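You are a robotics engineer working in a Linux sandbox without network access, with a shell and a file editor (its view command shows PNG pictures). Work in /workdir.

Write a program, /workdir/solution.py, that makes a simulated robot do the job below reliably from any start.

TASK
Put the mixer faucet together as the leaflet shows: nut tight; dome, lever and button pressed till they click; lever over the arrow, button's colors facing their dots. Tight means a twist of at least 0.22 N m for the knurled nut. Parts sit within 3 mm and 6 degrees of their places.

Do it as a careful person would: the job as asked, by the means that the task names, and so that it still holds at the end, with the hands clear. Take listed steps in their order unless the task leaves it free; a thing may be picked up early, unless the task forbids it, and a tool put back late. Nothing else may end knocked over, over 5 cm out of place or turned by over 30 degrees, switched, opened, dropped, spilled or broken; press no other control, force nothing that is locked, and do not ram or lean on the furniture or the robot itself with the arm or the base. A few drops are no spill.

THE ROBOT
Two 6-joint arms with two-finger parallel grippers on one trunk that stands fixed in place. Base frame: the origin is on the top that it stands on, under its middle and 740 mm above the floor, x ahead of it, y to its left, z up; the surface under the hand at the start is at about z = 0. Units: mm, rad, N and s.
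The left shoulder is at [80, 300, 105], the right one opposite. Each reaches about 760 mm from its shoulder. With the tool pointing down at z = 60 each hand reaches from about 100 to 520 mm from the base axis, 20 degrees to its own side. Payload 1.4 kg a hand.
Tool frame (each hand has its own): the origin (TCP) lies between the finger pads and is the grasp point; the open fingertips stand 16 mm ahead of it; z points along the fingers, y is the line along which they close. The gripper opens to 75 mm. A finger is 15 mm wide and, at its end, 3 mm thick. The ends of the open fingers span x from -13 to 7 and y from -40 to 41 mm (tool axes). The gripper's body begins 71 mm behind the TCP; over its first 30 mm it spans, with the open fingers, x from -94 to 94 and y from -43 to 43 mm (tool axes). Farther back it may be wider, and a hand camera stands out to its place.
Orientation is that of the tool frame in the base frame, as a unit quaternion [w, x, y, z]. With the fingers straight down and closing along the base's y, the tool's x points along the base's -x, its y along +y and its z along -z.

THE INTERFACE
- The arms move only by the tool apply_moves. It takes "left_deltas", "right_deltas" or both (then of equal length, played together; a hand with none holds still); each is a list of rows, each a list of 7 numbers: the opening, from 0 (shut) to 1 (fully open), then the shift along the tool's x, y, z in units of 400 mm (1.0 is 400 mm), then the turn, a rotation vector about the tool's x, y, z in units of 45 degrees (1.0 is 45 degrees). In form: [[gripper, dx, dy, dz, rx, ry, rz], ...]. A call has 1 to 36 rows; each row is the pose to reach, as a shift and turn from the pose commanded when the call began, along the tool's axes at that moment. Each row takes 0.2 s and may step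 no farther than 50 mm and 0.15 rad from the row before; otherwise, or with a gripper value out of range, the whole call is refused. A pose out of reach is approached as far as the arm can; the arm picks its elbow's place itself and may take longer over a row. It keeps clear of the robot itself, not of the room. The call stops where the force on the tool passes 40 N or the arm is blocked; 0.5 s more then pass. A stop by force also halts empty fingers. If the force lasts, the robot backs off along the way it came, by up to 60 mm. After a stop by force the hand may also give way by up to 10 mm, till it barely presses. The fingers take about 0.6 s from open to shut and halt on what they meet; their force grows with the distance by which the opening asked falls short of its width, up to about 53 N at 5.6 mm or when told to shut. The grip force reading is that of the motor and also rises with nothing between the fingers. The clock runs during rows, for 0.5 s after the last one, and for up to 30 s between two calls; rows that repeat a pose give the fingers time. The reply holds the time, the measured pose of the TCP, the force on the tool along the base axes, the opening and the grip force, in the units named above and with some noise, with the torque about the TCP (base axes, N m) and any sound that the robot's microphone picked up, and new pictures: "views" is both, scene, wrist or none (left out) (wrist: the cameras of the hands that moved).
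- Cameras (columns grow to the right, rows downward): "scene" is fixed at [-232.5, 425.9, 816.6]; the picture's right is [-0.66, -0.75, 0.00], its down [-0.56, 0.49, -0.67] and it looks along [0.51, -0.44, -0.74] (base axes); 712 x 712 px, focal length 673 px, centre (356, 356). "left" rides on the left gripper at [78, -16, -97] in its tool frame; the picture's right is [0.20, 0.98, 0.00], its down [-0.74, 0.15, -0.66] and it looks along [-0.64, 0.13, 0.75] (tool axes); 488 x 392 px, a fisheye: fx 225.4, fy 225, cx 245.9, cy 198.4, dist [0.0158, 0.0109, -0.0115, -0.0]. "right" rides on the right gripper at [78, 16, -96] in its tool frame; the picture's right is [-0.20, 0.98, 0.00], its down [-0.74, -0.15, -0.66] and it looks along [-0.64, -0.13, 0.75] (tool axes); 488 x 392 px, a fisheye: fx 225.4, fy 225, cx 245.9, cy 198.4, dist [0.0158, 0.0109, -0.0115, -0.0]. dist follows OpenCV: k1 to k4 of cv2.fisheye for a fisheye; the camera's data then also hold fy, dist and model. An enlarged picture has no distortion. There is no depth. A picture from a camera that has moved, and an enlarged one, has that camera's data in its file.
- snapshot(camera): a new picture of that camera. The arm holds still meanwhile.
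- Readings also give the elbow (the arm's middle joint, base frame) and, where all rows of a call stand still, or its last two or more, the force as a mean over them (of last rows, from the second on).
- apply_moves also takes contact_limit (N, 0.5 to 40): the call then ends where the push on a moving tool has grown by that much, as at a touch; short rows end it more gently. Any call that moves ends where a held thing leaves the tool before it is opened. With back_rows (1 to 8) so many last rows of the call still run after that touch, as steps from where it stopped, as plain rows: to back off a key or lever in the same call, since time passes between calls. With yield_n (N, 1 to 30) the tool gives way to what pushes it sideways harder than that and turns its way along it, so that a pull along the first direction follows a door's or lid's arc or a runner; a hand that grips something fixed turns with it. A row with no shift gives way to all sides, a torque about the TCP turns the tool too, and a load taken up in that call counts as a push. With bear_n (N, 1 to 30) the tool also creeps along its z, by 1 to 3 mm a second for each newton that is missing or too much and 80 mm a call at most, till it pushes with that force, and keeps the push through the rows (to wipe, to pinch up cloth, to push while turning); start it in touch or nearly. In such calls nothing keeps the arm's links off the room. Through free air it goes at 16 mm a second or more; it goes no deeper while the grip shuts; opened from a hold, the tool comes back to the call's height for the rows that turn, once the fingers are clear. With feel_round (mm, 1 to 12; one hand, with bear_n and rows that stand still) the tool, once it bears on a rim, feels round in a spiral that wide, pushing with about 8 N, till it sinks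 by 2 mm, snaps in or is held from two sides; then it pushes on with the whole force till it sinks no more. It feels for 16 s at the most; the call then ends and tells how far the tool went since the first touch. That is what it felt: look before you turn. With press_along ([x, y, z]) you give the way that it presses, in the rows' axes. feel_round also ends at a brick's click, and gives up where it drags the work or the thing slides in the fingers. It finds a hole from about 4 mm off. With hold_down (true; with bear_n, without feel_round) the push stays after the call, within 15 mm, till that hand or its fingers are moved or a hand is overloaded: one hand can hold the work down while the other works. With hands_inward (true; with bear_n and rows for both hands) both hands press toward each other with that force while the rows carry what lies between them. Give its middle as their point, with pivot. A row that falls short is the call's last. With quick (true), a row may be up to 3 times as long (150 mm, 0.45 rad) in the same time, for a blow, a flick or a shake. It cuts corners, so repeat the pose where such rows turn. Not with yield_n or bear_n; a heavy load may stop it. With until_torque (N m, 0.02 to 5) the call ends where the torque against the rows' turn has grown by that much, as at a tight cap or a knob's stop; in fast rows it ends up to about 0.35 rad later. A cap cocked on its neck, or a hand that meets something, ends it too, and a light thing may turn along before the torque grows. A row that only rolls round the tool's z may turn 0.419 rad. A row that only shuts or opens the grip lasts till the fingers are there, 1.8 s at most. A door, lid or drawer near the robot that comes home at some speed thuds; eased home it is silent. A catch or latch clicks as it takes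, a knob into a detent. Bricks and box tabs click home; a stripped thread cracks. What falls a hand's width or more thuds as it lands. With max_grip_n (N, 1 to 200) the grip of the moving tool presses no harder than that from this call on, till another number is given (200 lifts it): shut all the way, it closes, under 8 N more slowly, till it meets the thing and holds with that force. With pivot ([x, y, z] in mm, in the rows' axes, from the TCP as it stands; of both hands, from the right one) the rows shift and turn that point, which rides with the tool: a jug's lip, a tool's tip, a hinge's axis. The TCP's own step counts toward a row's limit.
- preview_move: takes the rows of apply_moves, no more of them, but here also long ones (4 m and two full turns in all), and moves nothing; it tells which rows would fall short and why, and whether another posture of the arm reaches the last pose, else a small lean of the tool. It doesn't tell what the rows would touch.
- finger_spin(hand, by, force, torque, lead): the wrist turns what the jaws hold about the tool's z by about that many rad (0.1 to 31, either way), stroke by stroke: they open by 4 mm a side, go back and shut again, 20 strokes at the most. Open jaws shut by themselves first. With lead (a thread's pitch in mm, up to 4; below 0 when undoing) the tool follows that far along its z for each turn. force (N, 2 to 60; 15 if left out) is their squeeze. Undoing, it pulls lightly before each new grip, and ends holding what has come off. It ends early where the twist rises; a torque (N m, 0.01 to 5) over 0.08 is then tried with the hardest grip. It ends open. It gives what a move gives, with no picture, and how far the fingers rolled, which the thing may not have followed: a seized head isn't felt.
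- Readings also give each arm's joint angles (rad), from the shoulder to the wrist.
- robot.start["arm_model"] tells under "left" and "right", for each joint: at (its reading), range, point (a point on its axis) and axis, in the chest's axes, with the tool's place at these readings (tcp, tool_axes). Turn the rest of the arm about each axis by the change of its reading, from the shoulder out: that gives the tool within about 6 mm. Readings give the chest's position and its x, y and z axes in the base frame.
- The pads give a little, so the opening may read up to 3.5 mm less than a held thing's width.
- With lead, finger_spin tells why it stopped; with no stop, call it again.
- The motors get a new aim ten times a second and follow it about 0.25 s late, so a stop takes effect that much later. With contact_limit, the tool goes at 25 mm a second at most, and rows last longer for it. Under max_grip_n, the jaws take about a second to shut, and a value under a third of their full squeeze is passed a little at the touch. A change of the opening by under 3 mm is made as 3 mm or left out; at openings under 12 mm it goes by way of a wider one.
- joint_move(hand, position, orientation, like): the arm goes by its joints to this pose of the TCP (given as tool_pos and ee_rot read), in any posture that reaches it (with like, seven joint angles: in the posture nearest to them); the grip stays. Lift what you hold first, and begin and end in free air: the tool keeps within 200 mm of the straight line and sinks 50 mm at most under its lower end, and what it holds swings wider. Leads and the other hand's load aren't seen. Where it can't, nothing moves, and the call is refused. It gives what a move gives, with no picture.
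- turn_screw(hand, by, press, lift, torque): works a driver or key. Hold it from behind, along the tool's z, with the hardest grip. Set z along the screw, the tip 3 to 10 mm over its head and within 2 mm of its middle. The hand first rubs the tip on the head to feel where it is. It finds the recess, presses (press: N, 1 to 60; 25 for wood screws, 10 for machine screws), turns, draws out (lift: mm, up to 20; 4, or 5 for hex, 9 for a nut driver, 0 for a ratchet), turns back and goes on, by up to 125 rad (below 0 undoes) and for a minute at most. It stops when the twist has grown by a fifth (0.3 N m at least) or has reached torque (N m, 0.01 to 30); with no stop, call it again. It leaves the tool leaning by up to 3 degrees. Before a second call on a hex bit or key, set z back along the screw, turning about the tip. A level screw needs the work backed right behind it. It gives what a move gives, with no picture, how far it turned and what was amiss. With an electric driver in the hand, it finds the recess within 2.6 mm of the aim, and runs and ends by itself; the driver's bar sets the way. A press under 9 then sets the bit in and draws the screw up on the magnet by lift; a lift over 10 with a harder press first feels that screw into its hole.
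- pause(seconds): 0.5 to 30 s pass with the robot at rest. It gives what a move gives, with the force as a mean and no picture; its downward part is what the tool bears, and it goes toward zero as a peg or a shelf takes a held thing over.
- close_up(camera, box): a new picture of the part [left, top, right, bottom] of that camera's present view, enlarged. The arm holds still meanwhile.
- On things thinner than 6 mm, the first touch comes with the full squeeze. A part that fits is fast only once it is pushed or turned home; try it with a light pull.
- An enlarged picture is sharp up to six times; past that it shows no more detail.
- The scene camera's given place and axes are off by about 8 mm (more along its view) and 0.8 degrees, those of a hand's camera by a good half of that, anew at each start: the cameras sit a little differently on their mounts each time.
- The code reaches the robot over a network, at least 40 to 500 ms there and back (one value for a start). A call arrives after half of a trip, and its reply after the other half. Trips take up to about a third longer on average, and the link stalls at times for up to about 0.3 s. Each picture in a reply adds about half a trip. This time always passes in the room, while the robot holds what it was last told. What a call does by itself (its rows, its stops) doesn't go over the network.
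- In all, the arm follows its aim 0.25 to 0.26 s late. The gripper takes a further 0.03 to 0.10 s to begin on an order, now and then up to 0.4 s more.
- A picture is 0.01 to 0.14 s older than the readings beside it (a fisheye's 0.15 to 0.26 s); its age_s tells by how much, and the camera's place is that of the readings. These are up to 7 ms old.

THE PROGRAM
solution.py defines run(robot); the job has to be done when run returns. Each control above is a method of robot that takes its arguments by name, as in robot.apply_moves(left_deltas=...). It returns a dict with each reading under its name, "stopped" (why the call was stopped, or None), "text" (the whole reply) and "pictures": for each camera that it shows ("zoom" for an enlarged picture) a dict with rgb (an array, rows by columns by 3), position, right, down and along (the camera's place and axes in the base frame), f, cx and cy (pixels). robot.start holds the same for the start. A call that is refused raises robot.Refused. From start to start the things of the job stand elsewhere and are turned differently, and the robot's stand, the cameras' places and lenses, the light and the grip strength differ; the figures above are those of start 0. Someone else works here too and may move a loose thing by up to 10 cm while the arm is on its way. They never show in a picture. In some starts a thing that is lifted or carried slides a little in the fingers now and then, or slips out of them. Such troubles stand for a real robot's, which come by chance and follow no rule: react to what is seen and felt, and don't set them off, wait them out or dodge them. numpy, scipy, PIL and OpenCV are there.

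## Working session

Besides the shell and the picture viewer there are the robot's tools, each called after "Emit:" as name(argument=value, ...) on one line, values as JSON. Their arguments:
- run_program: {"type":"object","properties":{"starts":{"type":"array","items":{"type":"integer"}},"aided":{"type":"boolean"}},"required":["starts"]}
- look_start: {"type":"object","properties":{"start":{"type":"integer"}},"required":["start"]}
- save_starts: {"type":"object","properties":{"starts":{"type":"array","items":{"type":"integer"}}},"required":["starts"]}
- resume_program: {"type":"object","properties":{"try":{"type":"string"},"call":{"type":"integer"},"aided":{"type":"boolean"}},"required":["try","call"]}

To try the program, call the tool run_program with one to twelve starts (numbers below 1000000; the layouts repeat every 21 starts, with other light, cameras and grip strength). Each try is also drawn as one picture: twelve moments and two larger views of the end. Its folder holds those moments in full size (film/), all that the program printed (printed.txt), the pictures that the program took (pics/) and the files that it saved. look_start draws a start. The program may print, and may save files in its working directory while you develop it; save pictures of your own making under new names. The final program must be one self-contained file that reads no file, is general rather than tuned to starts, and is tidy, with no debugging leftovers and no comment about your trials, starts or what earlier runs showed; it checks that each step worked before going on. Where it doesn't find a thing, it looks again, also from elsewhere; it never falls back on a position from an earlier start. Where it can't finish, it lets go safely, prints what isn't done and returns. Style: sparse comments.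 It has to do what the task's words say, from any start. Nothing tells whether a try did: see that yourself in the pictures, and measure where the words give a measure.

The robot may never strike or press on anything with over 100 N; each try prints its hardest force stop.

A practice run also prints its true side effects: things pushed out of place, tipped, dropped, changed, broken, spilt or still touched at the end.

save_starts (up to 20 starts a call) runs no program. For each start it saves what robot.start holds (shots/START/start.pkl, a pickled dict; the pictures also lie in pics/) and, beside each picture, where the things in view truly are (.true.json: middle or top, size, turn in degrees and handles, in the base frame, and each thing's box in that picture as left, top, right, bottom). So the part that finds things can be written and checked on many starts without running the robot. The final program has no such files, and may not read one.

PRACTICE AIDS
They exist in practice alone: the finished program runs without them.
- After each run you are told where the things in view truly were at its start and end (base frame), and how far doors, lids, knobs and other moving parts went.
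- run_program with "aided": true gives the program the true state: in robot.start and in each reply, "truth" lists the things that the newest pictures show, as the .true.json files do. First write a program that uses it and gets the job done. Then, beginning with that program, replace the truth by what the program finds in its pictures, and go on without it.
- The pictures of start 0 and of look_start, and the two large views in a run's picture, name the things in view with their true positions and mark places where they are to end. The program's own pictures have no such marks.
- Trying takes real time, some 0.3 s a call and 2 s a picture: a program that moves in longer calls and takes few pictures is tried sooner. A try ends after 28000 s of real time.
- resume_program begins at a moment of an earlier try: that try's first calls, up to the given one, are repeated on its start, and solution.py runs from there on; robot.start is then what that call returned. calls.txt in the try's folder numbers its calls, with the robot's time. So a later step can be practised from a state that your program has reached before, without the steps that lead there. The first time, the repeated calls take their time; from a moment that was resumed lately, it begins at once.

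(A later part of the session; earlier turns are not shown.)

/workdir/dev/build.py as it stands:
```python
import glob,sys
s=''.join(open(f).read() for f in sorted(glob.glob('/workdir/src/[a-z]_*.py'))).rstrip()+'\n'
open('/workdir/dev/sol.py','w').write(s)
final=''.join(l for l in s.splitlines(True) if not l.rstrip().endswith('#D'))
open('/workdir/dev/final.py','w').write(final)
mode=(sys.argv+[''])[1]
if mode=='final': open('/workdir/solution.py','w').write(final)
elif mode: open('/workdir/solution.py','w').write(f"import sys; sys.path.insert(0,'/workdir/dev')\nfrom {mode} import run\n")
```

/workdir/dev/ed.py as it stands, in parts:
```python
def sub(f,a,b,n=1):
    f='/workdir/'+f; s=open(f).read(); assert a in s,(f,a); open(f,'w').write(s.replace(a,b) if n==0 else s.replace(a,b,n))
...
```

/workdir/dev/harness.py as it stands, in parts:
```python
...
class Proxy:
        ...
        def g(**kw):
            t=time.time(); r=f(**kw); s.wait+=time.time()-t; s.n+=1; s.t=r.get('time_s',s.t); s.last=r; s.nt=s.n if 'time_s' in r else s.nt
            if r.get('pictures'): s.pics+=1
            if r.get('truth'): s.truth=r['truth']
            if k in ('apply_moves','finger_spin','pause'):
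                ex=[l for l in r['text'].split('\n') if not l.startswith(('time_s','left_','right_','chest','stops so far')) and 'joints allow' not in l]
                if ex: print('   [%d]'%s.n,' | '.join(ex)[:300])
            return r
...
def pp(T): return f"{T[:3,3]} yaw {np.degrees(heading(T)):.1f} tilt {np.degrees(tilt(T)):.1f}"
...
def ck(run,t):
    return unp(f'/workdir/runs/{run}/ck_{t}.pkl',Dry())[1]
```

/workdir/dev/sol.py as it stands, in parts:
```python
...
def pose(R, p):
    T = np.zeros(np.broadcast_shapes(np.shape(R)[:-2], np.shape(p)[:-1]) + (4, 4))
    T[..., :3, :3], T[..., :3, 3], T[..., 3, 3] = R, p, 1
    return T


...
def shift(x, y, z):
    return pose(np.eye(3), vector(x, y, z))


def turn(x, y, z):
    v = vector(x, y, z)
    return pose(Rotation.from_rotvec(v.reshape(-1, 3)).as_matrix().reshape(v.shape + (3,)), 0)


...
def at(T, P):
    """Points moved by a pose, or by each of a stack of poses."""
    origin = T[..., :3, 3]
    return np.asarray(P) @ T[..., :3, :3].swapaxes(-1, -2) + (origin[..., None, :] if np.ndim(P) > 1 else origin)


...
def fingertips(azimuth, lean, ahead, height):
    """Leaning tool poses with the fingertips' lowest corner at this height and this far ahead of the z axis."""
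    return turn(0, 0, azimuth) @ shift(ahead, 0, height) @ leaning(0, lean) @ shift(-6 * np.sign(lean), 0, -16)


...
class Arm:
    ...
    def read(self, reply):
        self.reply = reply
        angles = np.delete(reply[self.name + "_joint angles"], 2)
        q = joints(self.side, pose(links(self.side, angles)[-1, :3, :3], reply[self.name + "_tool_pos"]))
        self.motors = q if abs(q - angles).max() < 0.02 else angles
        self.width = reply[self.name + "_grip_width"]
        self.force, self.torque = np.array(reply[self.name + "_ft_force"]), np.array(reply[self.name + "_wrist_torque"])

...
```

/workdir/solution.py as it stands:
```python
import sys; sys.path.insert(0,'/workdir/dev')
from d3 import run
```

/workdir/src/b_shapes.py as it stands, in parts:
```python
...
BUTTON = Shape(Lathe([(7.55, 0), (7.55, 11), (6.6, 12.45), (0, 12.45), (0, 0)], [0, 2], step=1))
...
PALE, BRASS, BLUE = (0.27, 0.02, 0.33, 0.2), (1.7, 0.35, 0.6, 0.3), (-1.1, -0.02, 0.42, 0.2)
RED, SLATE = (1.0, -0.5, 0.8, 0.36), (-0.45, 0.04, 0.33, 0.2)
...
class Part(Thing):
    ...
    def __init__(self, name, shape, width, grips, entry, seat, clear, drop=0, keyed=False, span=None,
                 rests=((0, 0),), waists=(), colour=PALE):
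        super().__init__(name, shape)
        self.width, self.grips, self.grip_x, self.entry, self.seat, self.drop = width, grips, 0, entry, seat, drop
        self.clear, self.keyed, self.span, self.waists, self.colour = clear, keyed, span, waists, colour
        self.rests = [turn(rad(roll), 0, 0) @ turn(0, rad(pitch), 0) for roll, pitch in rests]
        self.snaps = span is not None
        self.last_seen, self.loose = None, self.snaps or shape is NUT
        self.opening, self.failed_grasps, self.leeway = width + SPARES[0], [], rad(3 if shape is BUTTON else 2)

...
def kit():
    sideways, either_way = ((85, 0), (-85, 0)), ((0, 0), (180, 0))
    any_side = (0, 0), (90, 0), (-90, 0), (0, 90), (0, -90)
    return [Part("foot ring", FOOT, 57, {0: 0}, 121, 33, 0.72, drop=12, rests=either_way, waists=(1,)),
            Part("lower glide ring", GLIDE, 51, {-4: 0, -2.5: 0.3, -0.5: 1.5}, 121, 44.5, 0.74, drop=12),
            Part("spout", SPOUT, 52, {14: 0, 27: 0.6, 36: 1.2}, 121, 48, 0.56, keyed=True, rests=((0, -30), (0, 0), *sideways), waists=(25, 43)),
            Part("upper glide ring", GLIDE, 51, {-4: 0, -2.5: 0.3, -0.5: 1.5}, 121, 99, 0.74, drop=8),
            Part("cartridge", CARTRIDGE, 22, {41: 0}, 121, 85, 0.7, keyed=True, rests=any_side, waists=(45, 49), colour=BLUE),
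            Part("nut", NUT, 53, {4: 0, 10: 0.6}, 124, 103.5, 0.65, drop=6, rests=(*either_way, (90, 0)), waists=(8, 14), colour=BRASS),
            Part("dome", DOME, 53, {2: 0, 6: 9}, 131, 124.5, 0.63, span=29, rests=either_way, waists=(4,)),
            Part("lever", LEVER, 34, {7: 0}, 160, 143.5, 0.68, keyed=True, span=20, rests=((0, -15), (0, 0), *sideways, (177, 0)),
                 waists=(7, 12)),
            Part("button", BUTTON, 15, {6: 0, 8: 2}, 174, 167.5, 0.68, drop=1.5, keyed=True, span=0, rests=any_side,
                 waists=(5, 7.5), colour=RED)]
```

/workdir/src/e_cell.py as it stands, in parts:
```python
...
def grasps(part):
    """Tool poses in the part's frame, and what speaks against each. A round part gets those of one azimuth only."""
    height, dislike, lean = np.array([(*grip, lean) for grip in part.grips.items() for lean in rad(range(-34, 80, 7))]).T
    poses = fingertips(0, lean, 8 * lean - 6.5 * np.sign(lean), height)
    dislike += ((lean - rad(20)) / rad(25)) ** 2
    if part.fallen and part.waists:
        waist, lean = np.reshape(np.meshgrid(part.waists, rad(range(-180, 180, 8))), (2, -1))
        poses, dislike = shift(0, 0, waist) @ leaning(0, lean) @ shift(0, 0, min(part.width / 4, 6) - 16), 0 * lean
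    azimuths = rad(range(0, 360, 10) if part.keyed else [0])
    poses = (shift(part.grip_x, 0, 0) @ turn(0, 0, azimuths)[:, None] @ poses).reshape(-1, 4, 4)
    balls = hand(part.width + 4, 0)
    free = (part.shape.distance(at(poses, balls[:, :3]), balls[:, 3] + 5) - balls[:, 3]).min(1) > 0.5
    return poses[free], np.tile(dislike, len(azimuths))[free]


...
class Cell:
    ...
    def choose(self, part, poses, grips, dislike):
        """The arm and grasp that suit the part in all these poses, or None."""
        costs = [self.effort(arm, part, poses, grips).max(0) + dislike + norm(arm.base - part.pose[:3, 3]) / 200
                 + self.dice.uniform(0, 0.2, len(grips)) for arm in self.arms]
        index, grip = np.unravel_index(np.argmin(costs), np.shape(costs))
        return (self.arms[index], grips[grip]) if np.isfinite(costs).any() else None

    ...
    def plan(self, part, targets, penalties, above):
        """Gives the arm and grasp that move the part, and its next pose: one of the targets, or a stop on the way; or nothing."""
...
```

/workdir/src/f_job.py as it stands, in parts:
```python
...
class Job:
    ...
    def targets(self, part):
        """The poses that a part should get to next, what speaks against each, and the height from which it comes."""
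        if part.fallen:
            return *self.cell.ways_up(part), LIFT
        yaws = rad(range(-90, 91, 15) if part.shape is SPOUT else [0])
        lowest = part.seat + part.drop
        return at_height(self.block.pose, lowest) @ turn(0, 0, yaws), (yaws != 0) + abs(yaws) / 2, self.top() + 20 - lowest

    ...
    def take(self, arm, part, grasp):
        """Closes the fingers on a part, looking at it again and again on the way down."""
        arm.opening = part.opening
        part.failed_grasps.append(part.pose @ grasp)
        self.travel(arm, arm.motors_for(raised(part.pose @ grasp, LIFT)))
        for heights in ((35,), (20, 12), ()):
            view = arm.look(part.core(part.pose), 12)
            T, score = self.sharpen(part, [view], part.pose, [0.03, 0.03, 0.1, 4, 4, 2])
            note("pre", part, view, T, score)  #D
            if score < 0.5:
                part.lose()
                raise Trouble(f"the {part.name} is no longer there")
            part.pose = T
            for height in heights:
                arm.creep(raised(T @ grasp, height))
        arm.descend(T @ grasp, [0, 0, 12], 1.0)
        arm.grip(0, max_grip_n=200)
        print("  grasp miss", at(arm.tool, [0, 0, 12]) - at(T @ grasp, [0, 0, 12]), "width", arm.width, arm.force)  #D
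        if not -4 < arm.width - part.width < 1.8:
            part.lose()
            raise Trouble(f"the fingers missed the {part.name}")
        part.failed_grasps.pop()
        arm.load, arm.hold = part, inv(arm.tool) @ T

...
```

View /tmp/m.jpg

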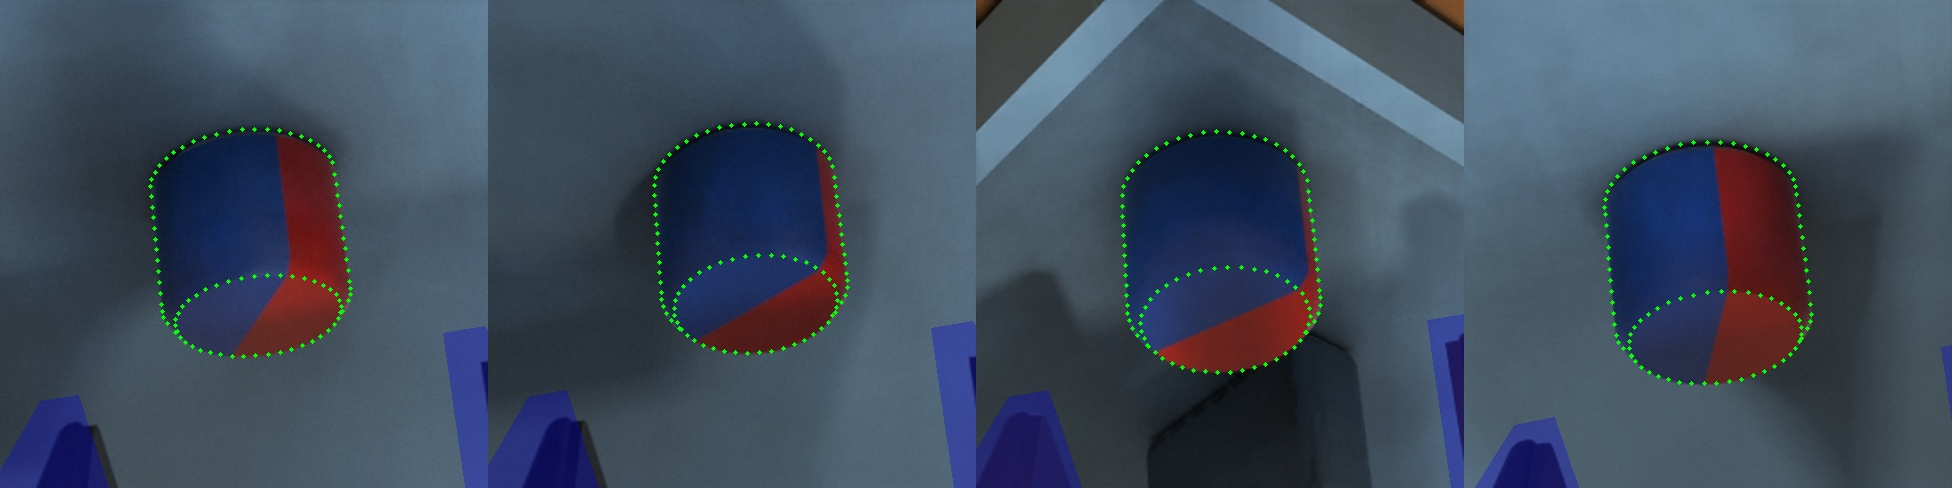

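```bash
cd /workdir/dev; cat > e1.py <<'E'
from ed import *
sub('src/b_shapes.py','{6: 0, 8: 2}','{6.5: 0, 8: 6}')
sub('src/b_shapes.py','''waists=(5, 7.5), colour=RED)]''','''waists=(5, 7.5), colour=RED, squeeze=20)]''')
sub('src/b_shapes.py','''waists=(), colour=PALE):''','''waists=(), colour=PALE, squeeze=200):''')
sub('src/b_shapes.py','''        self.snaps = span is not None
''','''        self.snaps, self.squeeze = span is not None, squeeze
''')
sub('src/f_job.py','max_grip_n=200','max_grip_n=part.squeeze')
sub('src/e_cell.py','''    poses = fingertips(0, lean, 8 * lean - 6.5 * np.sign(lean), height)
''','''    poses = fingertips(0, lean, (8 * lean - 6.5 * np.sign(lean)) * (0.4 if part.shape is BUTTON else 1), height)
''')
E
python3 e1.py; python3 build.py; cat > w35.py <<'E'
from harness import *
for run in sorted(glob.glob('/workdir/runs/051_*')):
    t=re.search(r't=(\S+) .*done lever',open(run+'/log.txt').read())[1]
    job=ck(run.split('/')[-1],t); p=job.parts[8]; q=kit()[8]; p.grips,p.squeeze=q.grips,20
    t=time.time(); arm,g,goal=job.cell.plan(p,*job.targets(p)); lean=np.arcsin(-g[2,0])
    print(run[-3:],arm.name,round(job.cell.cost,1),'h',(at(g,[0,0,16])[2]-6*abs(np.sin(lean))).round(1),'lean',np.degrees(lean).round(),pp(goal),round(time.time()-t))
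    p.pose=shift(0,0,167.5)@turn(0,0,.1); c=job.cell.choose(p,p.pose@turn(0,0,np.linspace(0,-.1,7)),*grasps(p)); g=c[1]; lean=np.arcsin(-g[2,0]); print('    swivel',(at(g,[0,0,16])[2]-6*abs(np.sin(lean))).round(1),np.degrees(lean).round(),job.parts[7].pose[2,3].round(1))
E
python3 w35.py; grep -B8 -A6 "does not get down" ../runs/051_start10[79]/log.txt | cut -c25-210
```

```text
105 right 5.5 h 6.5 lean 29.0 [  0.   0. 169.] yaw -0.0 tilt 0.0 0
    swivel 8.0 29.0 143.8
106 right 6.3 h 6.5 lean 22.0 [  0.  -0. 169.] yaw -0.0 tilt 0.0 0
    swivel 6.5 29.0 142.8
107 right 5.2 h 6.5 lean 29.0 [  0.  -0. 169.] yaw -0.0 tilt 0.0 0
    swivel 8.0 36.0 143.3
108 right 8.3 h 6.5 lean 29.0 [ -20. -210.    4.] yaw 60.0 tilt 0.0 10
    swivel 8.0 36.0 143.1
109 left 5.8 h 6.5 lean 22.0 [-20. 180.   4.] yaw -40.0 tilt 0.0 4
    swivel 8.0 29.0 143.0
112 right 6.5 h 6.5 lean 29.0 [  0.  -0. 169.] yaw -0.0 tilt 0.0 0
    swivel 8.0 29.0 143.4
114 right 4.3 h 6.5 lean 22.0 [  0.   0. 169.] yaw -0.0 tilt 0.0 0
    swivel 8.0 36.0 142.9
115 right 5.0 h 6.5 lean 29.0 [ -0.  -0. 169.] yaw -0.0 tilt 0.0 0
    swivel 8.0 29.0 143.2
.txt-  seat #17 foot ring: [-0.54 -0.29 33.77] yaw -94.6 tilt 0.2 score 0.64
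.txt-  truth [('oot ring', [315.0, -163.0, 39.0], -61.0, 0), ('et block', [315.0, -163.0, 61.0], -90.0, 0)]
.txt-== CKPT call 128 t=441.2 real=921 wait=743 pics=49 rss=417 done foot ring
.txt-lower glide ring left 9.7 spare 15 h 0.0 [-35. 135.  -0.] yaw 10.0 tilt 0.0 lean -6.0
.txt-  pre #18 lower glide ring: [-158.93  469.01    1.17] yaw 1.1 tilt 0.3 score 0.91
.txt-   [146] left hand out of reach, approached as far as the arm can: row 2 (row 2: the arm would meet the robot's body; short by 13.0 mm and 0.0 rad)
.txt-  pre #19 lower glide ring: [-158.75  469.57    1.11] yaw 1.1 tilt 0.2 score 0.92
.txt-  pre #20 lower glide ring: [-158.59  469.92    1.32] yaw 1.1 tilt 0.3 score 0.94
.txt:lower glide ring: the left hand does not get down
.txt-lower glide ring left 12.6 spare 15 h -0.0 [-35. 135.   0.] yaw 10.0 tilt 0.0 lean 1.0
.txt-  pre #21 lower glide ring: [-158.51  470.12    0.71] yaw 1.1 tilt 0.7 score 0.91
.txt-  pre #22 lower glide ring: [-158.35  470.28    0.97] yaw 1.1 tilt 0.5 score 0.93
.txt-  pre #23 lower glide ring: [-158.36  470.25    1.37] yaw 1.1 tilt 0.5 score 0.92
.txt-  grasp miss [-0.15 -0.19  0.48] width 50.1 [-0.1  0.1  2.4]
.txt-   weigh 0.91 [0.91] [-0.03 -0.04  0.07] [-0.05  0.07 -0.03]

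.txt-  truth [('et lever', [277.0, 89.0, 159.0], -92.0, 0), ('et block', [315.0, 87.0, 61.0], -90.0, 0)]
.txt-== CKPT call 568 t=1306.9 real=2861 wait=2583 pics=131 rss=482 done lever
.txt-button left 6.9 spare 15 h 10.0 [ -20. -210.    4.] yaw -80.0 tilt 0.0 lean 36.0
.txt-  pre #75 button: [-206.01 -268.91   -1.72] yaw 148.3 tilt 0.5 score 0.90
.txt-  pre #76 button: [-206.22 -269.4    -2.11] yaw 148.2 tilt 0.4 score 0.95
.txt-   [659] left hand out of reach, approached as far as the arm can: row 1 (row 1: the arm would meet the robot's body; short by 21.0 mm and 0.017 rad)
.txt-   [660] left hand out of reach, approached as far as the arm can: row 1 (row 1: the arm would meet the robot's body; short by 26.0 mm and 0.017 rad)
.txt-  pre #77 button: [-206.38 -269.4    -2.14] yaw 148.2 tilt 0.4 score 0.94
.txt:button: the left hand does not get down
.txt-button right 7.0 spare 15 h 8.0 [ -20. -210.    4.] yaw 0.0 tilt 0.0 lean 15.0
.txt-  pre #78 button: [-204.79 -267.41    0.73] yaw 147.8 tilt 0.0 score 0.94
.txt-  pre #79 button: [-204.72 -267.41    0.7 ] yaw 147.3 tilt 0.6 score 0.91
.txt-  pre #80 button: [-204.82 -266.76   -0.66] yaw 148.8 tilt 0.6 score 0.95
.txt-   [718] right hand out of reach, approached as far as the arm can: row 1 (row 1: the arm would meet the robot's body; short by 3.0 mm and 0.017 rad)
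.txt-  grasp miss [1.15 1.67 2.32] width 13.4 [-0.3  0.1  0.8]
```

```bash
cd /workdir/dev; python3 build.py final; wc /workdir/solution.py; ls /workdir/runs | tail -5; free -m; grep -n "#" /workdir/solution.py | head -80
```

```text
 1870 12080 95800 /workdir/solution.py
051_start115
052_start26
052_start31
052_start35
052_start40
               total        used        free      shared  buff/cache   available
Mem:            3984         370        3285          13         590        3614
Swap:              0           0           0
30:# ---------------------------------------------------------------- geometry
277:# ---------------------------------------------------------------- the things
278:# The world frame is the block's: its origin lies on the table under the faucet, and the arrow points along -x.
279:# A part's origin is at its foot, and its lug, handle or tube points along -x.
318:# Colours as log(R / B) and log(G / sqrt(R B)), then how far each may stray.
323:SPARES = (15, 7)  # how much wider than a part the fingers open: as a rule, and in tight places
398:# ---------------------------------------------------------------- pictures
756:# ---------------------------------------------------------------- the arms
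1029:# ---------------------------------------------------------------- planning
1033:UNSEEN = 130.0  # how high a thing that is not yet found may stand
1214:        # Links are indexed by arm, place, the round part's turn about its axis, and grasp.
1308:# ---------------------------------------------------------------- the job
1323:    # ---- getting about
1351:    # ---- finding things
1523:    # ---- handling
1777:    # ---- the whole
1829:            if part.shape is SPOUT:  # from now on, fingers on its collar would also grip the nut
```

```bash
cd /workdir; sed -n 1,400p solution.py
```

```text
"""Assembles the mixer faucet. Units: mm, rad, N. Poses are 4x4 matrices."""
import contextlib
import copy
import itertools
import re

import cv2
import numpy as np
from scipy.optimize import least_squares
from scipy.spatial.transform import Rotation

rad = np.radians
norm = np.linalg.norm
inv = np.linalg.inv
UP = np.array([0.0, 0.0, 1.0])


class Trouble(Exception):
    """A step did not work."""


class NoView(Trouble):
    """No camera can be brought to see a place."""


class Missing(Exception):
    """A part is nowhere to be found."""


# ---------------------------------------------------------------- geometry

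def pose(R, p):
    T = np.zeros(np.broadcast_shapes(np.shape(R)[:-2], np.shape(p)[:-1]) + (4, 4))
    T[..., :3, :3], T[..., :3, 3], T[..., 3, 3] = R, p, 1
    return T


def vector(*parts):
    return np.stack(np.broadcast_arrays(*parts), -1).astype(float)


def shift(x, y, z):
    return pose(np.eye(3), vector(x, y, z))


def turn(x, y, z):
    v = vector(x, y, z)
    return pose(Rotation.from_rotvec(v.reshape(-1, 3)).as_matrix().reshape(v.shape + (3,)), 0)


def twist(x):
    return shift(*x[3:6]) @ turn(*x[:3])


def at(T, P):
    """Points moved by a pose, or by each of a stack of poses."""
    origin = T[..., :3, 3]
    return np.asarray(P) @ T[..., :3, :3].swapaxes(-1, -2) + (origin[..., None, :] if np.ndim(P) > 1 else origin)


def rotvec(T):
    return Rotation.from_matrix(T[..., :3, :3].reshape(-1, 3, 3)).as_rotvec().reshape(T.shape[:-2] + (3,))


def unit(v):
    return np.asarray(v, float) / np.maximum(norm(v, axis=-1, keepdims=True), 1e-12)


def wrap(a):
    return (a + np.pi) % (2 * np.pi) - np.pi


def heading(T):
    return np.arctan2(T[..., 1, 0], T[..., 0, 0])


def tilt(T):
    return np.arccos(np.clip(T[..., 2, 2], -1, 1))


def about(point, T):
    return shift(*point) @ T @ shift(*-np.asarray(point))


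def level(T):
    return shift(T[0, 3], T[1, 3], 0) @ turn(0, 0, heading(T))


def raised(T, z):
    return shift(0, 0, z) @ T


def at_height(T, z):
    return raised(T, z - T[2, 3])


def between(A, B, step=30.0, angle=0.1):
    """Poses along the straight way from A to B, without A."""
    D = inv(A) @ B
    v = rotvec(D)
    n = int(max(norm(D[:3, 3]) / step, norm(v) / angle)) + 1
    return A @ twist(np.outer(np.r_[v, D[:3, 3]], np.arange(1, n + 1) / n))


def leaning(azimuth, lean):
    """Tool axes with level jaws, the fingers leaning from straight down toward the azimuth."""
    return turn(0, 0, azimuth) @ turn(0, np.pi - lean, 0)


def fingertips(azimuth, lean, ahead, height):
    """Leaning tool poses with the fingertips' lowest corner at this height and this far ahead of the z axis."""
    return turn(0, 0, azimuth) @ shift(ahead, 0, height) @ leaning(0, lean) @ shift(-6 * np.sign(lean), 0, -16)


def circle(r, z, centre=(0, 0), step=2.0):
    a = np.linspace(0, 2 * np.pi, max(20, int(2 * np.pi * r / step)), endpoint=False)
    return (np.c_[centre[0] + r * np.cos(a), centre[1] + r * np.sin(a), z + 0 * a],
            np.c_[-np.sin(a), np.cos(a), 0 * a])


def segment(a, b, step=2.0):
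    a, b = np.array(a, float), np.array(b, float)
    n = max(1, int(norm(b - a) / step))
    return a + (b - a) * ((np.arange(n) + 0.5) / n)[:, None], np.tile(unit(b - a), (n, 1))


def join(curves):
    curves = [(np.zeros((0, 3)), np.zeros((0, 3)))] + list(curves)
    return np.vstack([c[0] for c in curves]), np.vstack([c[1] for c in curves])


class Lathe:
    """A turned solid. The outline runs up the outside and down the inside; rims index its sharp corners."""

    def __init__(self, outline, rims=(), frame=np.eye(4), step=2.0):
        self.outline, self.rims, self.frame, self.step = np.array(outline, float), rims, frame, step
        self.inward = inv(frame)
        self.circles = [circle(r, z, step=step) for r, z in self.outline]
        self.low = self.outline[:, 1].min() - 10
        width, height = ((self.outline.max(0) - [0, self.low] + 10) * 5).astype(int)
        solid = np.zeros((height, width), np.uint8)
        cv2.fillPoly(solid, [np.round((self.outline - [0, self.low]) * 5).astype(np.int32)], 1)
        inner = np.maximum(cv2.distanceTransform(solid, cv2.DIST_L2, 5) - 1, 0)
        self.field = (cv2.distanceTransform(1 - solid, cv2.DIST_L2, 5) - inner) / 5

    def distance(self, P):
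        Q = at(self.inward, P)
        r, z = np.hypot(Q[..., 0], Q[..., 1]) * 5, (Q[..., 2] - self.low) * 5
        i, j = np.clip(z, 0, self.field.shape[0] - 1), np.minimum(r, self.field.shape[1] - 1)
        return self.field[(i + 0.5).astype(int), (j + 0.5).astype(int)] + np.hypot(z - i, r - j) / 5

    def edges(self, eye):
        e = at(self.inward, eye)
        sides = np.roll(self.outline, -1, 0) - self.outline
        curves = []
        for i, ((r, z), (dr, dz), (P, t)) in enumerate(zip(self.outline, sides, self.circles)):
            if r > 0 and self.rims:
                out = P[:, :2] @ e[:2] / r - r
                before, after = (side[1] * out > side[0] * (e[2] - z) for side in (sides[i - 1], sides[i]))
                convex = sides[i - 1, 0] * dz > sides[i - 1, 1] * dr
                keep = before | after if i in self.rims else (before != after) & convex
                curves.append((P[keep], t[keep]))
            c = (r + (e[2] - z) * dr / dz) / max(np.hypot(e[0], e[1]), 1e-6) if dz > 0.5 else 1
            if abs(c) < 1:
                for a in np.arctan2(e[1], e[0]) + np.arccos(c) * np.array([1, -1]):
                    u = np.array([np.cos(a), np.sin(a)])
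                    curves.append(segment([*(r * u), z], [*((r + dr) * u), z + dz], self.step))
        P, t = join(curves)
        return at(self.frame, P), t @ self.frame[:3, :3].T


class Box:
    def __init__(self, low, high, frame=np.eye(4), step=2.0):
        self.middle, self.half = np.add(high, low) / 2, np.subtract(high, low) / 2
        self.inward = inv(frame)
        corners = [np.where([i & 1, i & 2, i & 4], high, low) for i in range(8)]
        P, t = join(segment(corners[i], corners[i | b], step) for i in range(8) for b in (1, 2, 4) if not i & b)
        self.lines = at(frame, P), t @ frame[:3, :3].T

    def distance(self, P):
        d = abs(at(self.inward, P) - self.middle) - self.half
        return norm(np.maximum(d, 0), axis=-1) + np.minimum(d.max(-1), 0)

    def edges(self, eye):
        return self.lines


class Bar(Box):
    """A box with rounded edges."""

    def __init__(self, low, high, rounding):
        super().__init__(np.add(low, rounding), np.subtract(high, rounding))
        self.rounding = rounding

    def distance(self, P):
        return super().distance(P) - self.rounding

    def edges(self, eye):
        P, t = (np.tile(part, (2, 1)) for part in self.lines)
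        P = P + unit(np.cross(t, eye - P)) * np.repeat([1, -1], len(P) // 2)[:, None] * self.rounding
        outer = self.distance(P) > -0.01
        return P[outer], t[outer]


class Lines:
    """Edges with no solid behind them."""

    def __init__(self, *curves):
        self.lines = join(curves)

    def distance(self, P):
        return np.full(P.shape[:-1], 1e3)

    def edges(self, eye):
        return self.lines


def rod(r, a, b):
    """A round bar between two points (x, z)."""
    way = np.subtract(b, a)
    return Lathe([(r, 0), (r, norm(way)), (0, norm(way)), (0, 0)], [], shift(a[0], 0, a[1]) @ turn(0, np.arctan2(*way), 0))


class Shape:
    """A solid made of pieces."""

    def __init__(self, *pieces):
        self.pieces, self.sketches = pieces, {}
        points = np.vstack([p.edges(eye)[0] for p in pieces for eye in np.r_[np.eye(3), -np.eye(3)] * 400])
        self.skin = points[np.unique(points // 7, axis=0, return_index=True)[1]]
        self.middle, self.half = (points.max(0) + points.min(0)) / 2, np.ptp(points, axis=0) / 2
        points = self.middle + self.half * np.random.default_rng(0).uniform(-1, 1, (3000, 3))
        self.flesh = points[self.distance(points, 1) < -0.7][:32]

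    def distance(self, P, reach):
        """Signed distances; exact only within reach."""
        x, y, z = np.moveaxis(abs(P - self.middle) - self.half, -1, 0)
        d = np.maximum(np.maximum(x, y), z)
        near = d < reach
        if near.any():
            P = P[near]
            d[near] = np.min([piece.distance(P) for piece in self.pieces], axis=0)
        return d

    def gap(self, T, points, radii):
        """The least distance from each set of balls to the shape in pose T, up to 30 mm."""
        inward, radii = inv(T), np.broadcast_to(radii, points.shape[-2])
        probes = points[..., ::6, :]
        near = ((abs(at(inward, probes) - self.middle) - self.half).max(-1) < 130).any(-1)
        gaps = np.full(near.shape, 30.0)
        if near.any():
            inward = np.broadcast_to(inward, near.shape + (4, 4))[near]
            gaps[near] = (self.distance(at(inward, points[near]), radii + 30) - radii).min(-1).clip(None, 30)
        return gaps

    def hides(self, P, eye):
        rays = P[:, None] + unit(eye - P)[:, None] * np.cumsum(np.linspace(0.4, 8, 48))[:, None]
        return self.distance(rays, 1).min(1) < -0.25

    def edges(self, eye):
        P, t = join(piece.edges(eye) for piece in self.pieces)
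        seen = ~self.hides(P, eye)
        return P[seen], t[seen]

    def sketch(self, eyes, count):
        """For each eye, a few edge points and their directions."""
        ways = unit(eyes - self.middle)
        cells = np.round(np.arctan2(ways[:, 1], ways[:, 0]) / rad(15)) % 24 + 24 * np.round(np.arccos(ways[:, 2]) / rad(12))
        cells, index = np.unique(cells, return_inverse=True)
        for cell in set(cells) - set(self.sketches):
            way = (turn(0, 0, rad(15) * (cell % 24)) @ turn(0, rad(12) * (cell // 24), 0))[:3, 2]
            edges = np.array(self.edges(self.middle + 250 * way), np.float32)
            self.sketches[cell] = edges[:, (np.arange(96) * 0.618034 % 1 * edges.shape[1]).astype(int)]
        return np.stack([self.sketches[cell][:, :count] for cell in cells], 1)[:, index]


# ---------------------------------------------------------------- the things
# The world frame is the block's: its origin lies on the table under the faucet, and the arrow points along -x.
# A part's origin is at its foot, and its lug, handle or tube points along -x.

SLAB, FLOOR = 33.0, 4.0
MARKS = np.array([[-20, 55, SLAB], [-20, -55, SLAB], [-45, 0, SLAB]])
ARROW = np.array([[-37, 12.9, SLAB], [-37, -12.9, SLAB], [-61, 0, SLAB]])
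SLAB_CORNERS = np.array([[x, y, SLAB] for x in (-65, 65) for y in (-85, 85)])
BLOCK = Shape(Box([-65, -85, 0], [65, 85, SLAB], step=8),
              Lathe([(21.15, SLAB), (21.15, 108), (20, 119.5), (18.6, 121), (17.5, 118), (17.5, 85), (0, 85), (0, SLAB)], [0, 3]),
              Lines(*(circle(8.9, SLAB, mark, 1.5) for mark in MARKS[:2]), *(segment(ARROW[i - 1], ARROW[i], 1.5) for i in range(3))))

FOOT = Shape(Lathe([(29, 0), (29, 6), (26.5, 10), (21.8, 10), (21.8, 0)], [0, 2, 3, 4]))
GLIDE = Shape(Lathe([(26.05, 0), (26.05, 2.5), (21.85, 2.5), (21.85, 0)], range(4)))
OUTLET = -131.5
SPOUT = Shape(Lathe([(26.4, 0), (26.4, 49.8), (22.1, 49.8), (22.1, 0)], range(4)), rod(9.4, (-28, 20.2), (-121, 94.5)),
              Lathe([(10.8, 70), (10.8, 78), (12.3, 78), (12.3, 102), (8.3, 106), (0, 106), (0, 70)], [0, 2, 3, 4], shift(OUTLET, 0, 0)))
CARTRIDGE = Shape(Lathe([(17.45, 0), (17.45, 36.3), (11, 36.3), (11, 52.8), (9.5, 54.5), (0, 54.5), (0, 0)], range(4)),
                  Box([-4.4, -4.4, 54], [4.4, 4.4, 75.1]), Box([-21, -3.75, 27.6], [-17, 3.75, 35.3], step=0.8))
NUT = Shape(Lathe([(26.4, 0), (26.6, 20), (20.1, 20), (20.1, 26.9), (11.8, 26.9), (11.4, 18.2), (22.9, 14), (22.9, 0)], [*range(6), 7]))
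DOME = Shape(Lathe([(27, 0), (27, 8.5), (25.5, 12), (23.4, 15), (20, 17), (12.7, 18), (12.7, 15), (20.9, 6), (20.9, 0)], [0, 5, 8]))
SOCKET = np.array([[4.6, 4.6, 0.3], [-4.6, 4.6, 0.3], [-4.6, -4.6, 0.3], [4.6, -4.6, 0.3]])
LEVER = Shape(Lathe([(16, 0.3), (17, 1.3), (17, 28.4), (15.5, 30.5), (8.4, 30.5), (8.4, 23), (0, 23), (0, 0.3)], range(6)),
              Bar([-92, -7.85, 19.45], [-13, 7.85, 27.3], 2.5), Lines(*(segment(SOCKET[i - 1], SOCKET[i], 1) for i in range(4))))
BUTTON = Shape(Lathe([(7.55, 0), (7.55, 11), (6.6, 12.45), (0, 12.45), (0, 0)], [0, 2], step=1))

RIM = [Box([-85, -135, 0], [-81, 135, 10], step=6), Box([81, -135, 0], [85, 135, 10], step=6),
       Box([-85, -135, 0], [85, -131, 10], step=6), Box([-85, 131, 0], [85, 135, 10], step=6)]
RING_RESTS = [Box([-70, y - 2, FLOOR], [-14, y + 2, 13]) for y in (-12, 12, 76, 100)] + [Box([27, 80.5, FLOOR], [57, 93.5, 74])]
LEVER_REST = [Box([-53, -94.5, FLOOR], [-31, -86.5, 23])]
TRAYS = [Shape(*RIM, *RING_RESTS), Shape(*RIM, *LEVER_REST)]

LEAFLET_ZONE = Shape(Box([0, -340, -40], [150, 340, 310], shift(105, 0, 0) @ turn(0, rad(27), 0), step=30))
SIDE_WALL, BACK_WALL = -555.0, 400.0
MAST = Shape(Lathe([(60, 0), (60, 70), (40, 120), (40, 600), (0, 600), (0, 0)], [0, 3], step=30))
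PLINTH = Shape(Lathe([(38, 0), (38, 50), (50, 60), (50, 100), (0, 100), (0, 0)], [0, 3], step=30),
               Box([-36, -100, 0], [36, 100, 20], step=30))
UPPER_ARM = Shape(Box([-38, -45, -35], [38, 45, 300], step=30))
FOREARM = Shape(Box([-45, -45, -40], [290, 45, 105], step=30))
HAND = Shape(Box([-100, -65, -260], [105, 65, 30], step=30))

# Colours as log(R / B) and log(G / sqrt(R B)), then how far each may stray.
PALE, BRASS, BLUE = (0.27, 0.02, 0.33, 0.2), (1.7, 0.35, 0.6, 0.3), (-1.1, -0.02, 0.42, 0.2)
RED, SLATE = (1.0, -0.5, 0.8, 0.36), (-0.45, 0.04, 0.33, 0.2)

FALLEN, INVERTED = rad(55), rad(125)
SPARES = (15, 7)  # how much wider than a part the fingers open: as a rule, and in tight places


def on_table(P):
    """Whether points lie over the table, before the leaflet or beside it."""
    x, y = P[..., 0], abs(P[..., 1])
    return (x > -260) & (y < 550) & (x < np.where(y < 340, 170, 340))


class Thing:
    def __init__(self, name, shape, place=None):
        self.name, self.shape, self.pose = name, shape, place

    def points(self):
        return at(self.pose, self.shape.skin)

    def middle(self):
        return at(self.pose, self.shape.middle)

    def hides(self, P, eye):
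        inward = inv(self.pose)
        return self.shape.hides(at(inward, P), at(inward, eye))


class Part(Thing):
    """Its foot meets the faucet at the height entry and ends at seat; the fingers let go of it higher by drop.

    Grips are heights of the fingertips over the foot, each with what speaks against it. Waists are where it is pinched when fallen.
    Rests are its rolls and pitches at rest, in degrees, the proper one first.
    A picture has to bear the part out with the score clear. A part that snaps on is pressed with the fingers span apart.
    """

    def __init__(self, name, shape, width, grips, entry, seat, clear, drop=0, keyed=False, span=None,
                 rests=((0, 0),), waists=(), colour=PALE, squeeze=200):
        super().__init__(name, shape)
        self.width, self.grips, self.grip_x, self.entry, self.seat, self.drop = width, grips, 0, entry, seat, drop
        self.clear, self.keyed, self.span, self.waists, self.colour = clear, keyed, span, waists, colour
        self.rests = [turn(rad(roll), 0, 0) @ turn(0, rad(pitch), 0) for roll, pitch in rests]
        self.snaps, self.squeeze = span is not None, squeeze
        self.last_seen, self.loose = None, self.snaps or shape is NUT
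        self.opening, self.failed_grasps, self.leeway = width + SPARES[0], [], rad(3 if shape is BUTTON else 2)

    @property
    def fallen(self):
        return self.pose is not None and tilt(self.pose) > FALLEN

    def core(self, T):
        """Points of the part in this pose, near where it is gripped."""
        return at(T, self.shape.skin[abs(self.shape.skin[:, 0] - self.grip_x) < 85])

    def resting(self, x, y, yaw, floor, attitude):
        """Poses in which the part's lowest point lies on a floor."""
        return shift(x, y, floor - at(attitude, self.shape.skin)[..., 2].min(-1)) @ turn(0, 0, yaw) @ attitude

    def lose(self):
        if self.pose is not None:
            self.last_seen, self.pose = self.pose, None


def kit():
    sideways, either_way = ((85, 0), (-85, 0)), ((0, 0), (180, 0))
    any_side = (0, 0), (90, 0), (-90, 0), (0, 90), (0, -90)
    return [Part("foot ring", FOOT, 57, {0: 0}, 121, 33, 0.72, drop=12, rests=either_way, waists=(1,)),
            Part("lower glide ring", GLIDE, 51, {-4: 0, -2.5: 0.3, -0.5: 1.5}, 121, 44.5, 0.74, drop=12),
            Part("spout", SPOUT, 52, {14: 0, 27: 0.6, 36: 1.2}, 121, 48, 0.56, keyed=True, rests=((0, -30), (0, 0), *sideways), waists=(25, 43)),
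            Part("upper glide ring", GLIDE, 51, {-4: 0, -2.5: 0.3, -0.5: 1.5}, 121, 99, 0.74, drop=8),
            Part("cartridge", CARTRIDGE, 22, {41: 0}, 121, 85, 0.7, keyed=True, rests=any_side, waists=(45, 49), colour=BLUE),
            Part("nut", NUT, 53, {4: 0, 10: 0.6}, 124, 103.5, 0.65, drop=6, rests=(*either_way, (90, 0)), waists=(8, 14), colour=BRASS),
            Part("dome", DOME, 53, {2: 0, 6: 9}, 131, 124.5, 0.63, span=29, rests=either_way, waists=(4,)),
            Part("lever", LEVER, 34, {7: 0}, 160, 143.5, 0.68, keyed=True, span=20, rests=((0, -15), (0, 0), *sideways, (177, 0)),
                 waists=(7, 12)),
            Part("button", BUTTON, 15, {6.5: 0, 8: 6}, 174, 167.5, 0.68, drop=1.5, keyed=True, span=0, rests=any_side,
                 waists=(5, 7.5), colour=RED, squeeze=20)]


# ---------------------------------------------------------------- pictures

def camera_pose(picture):
```

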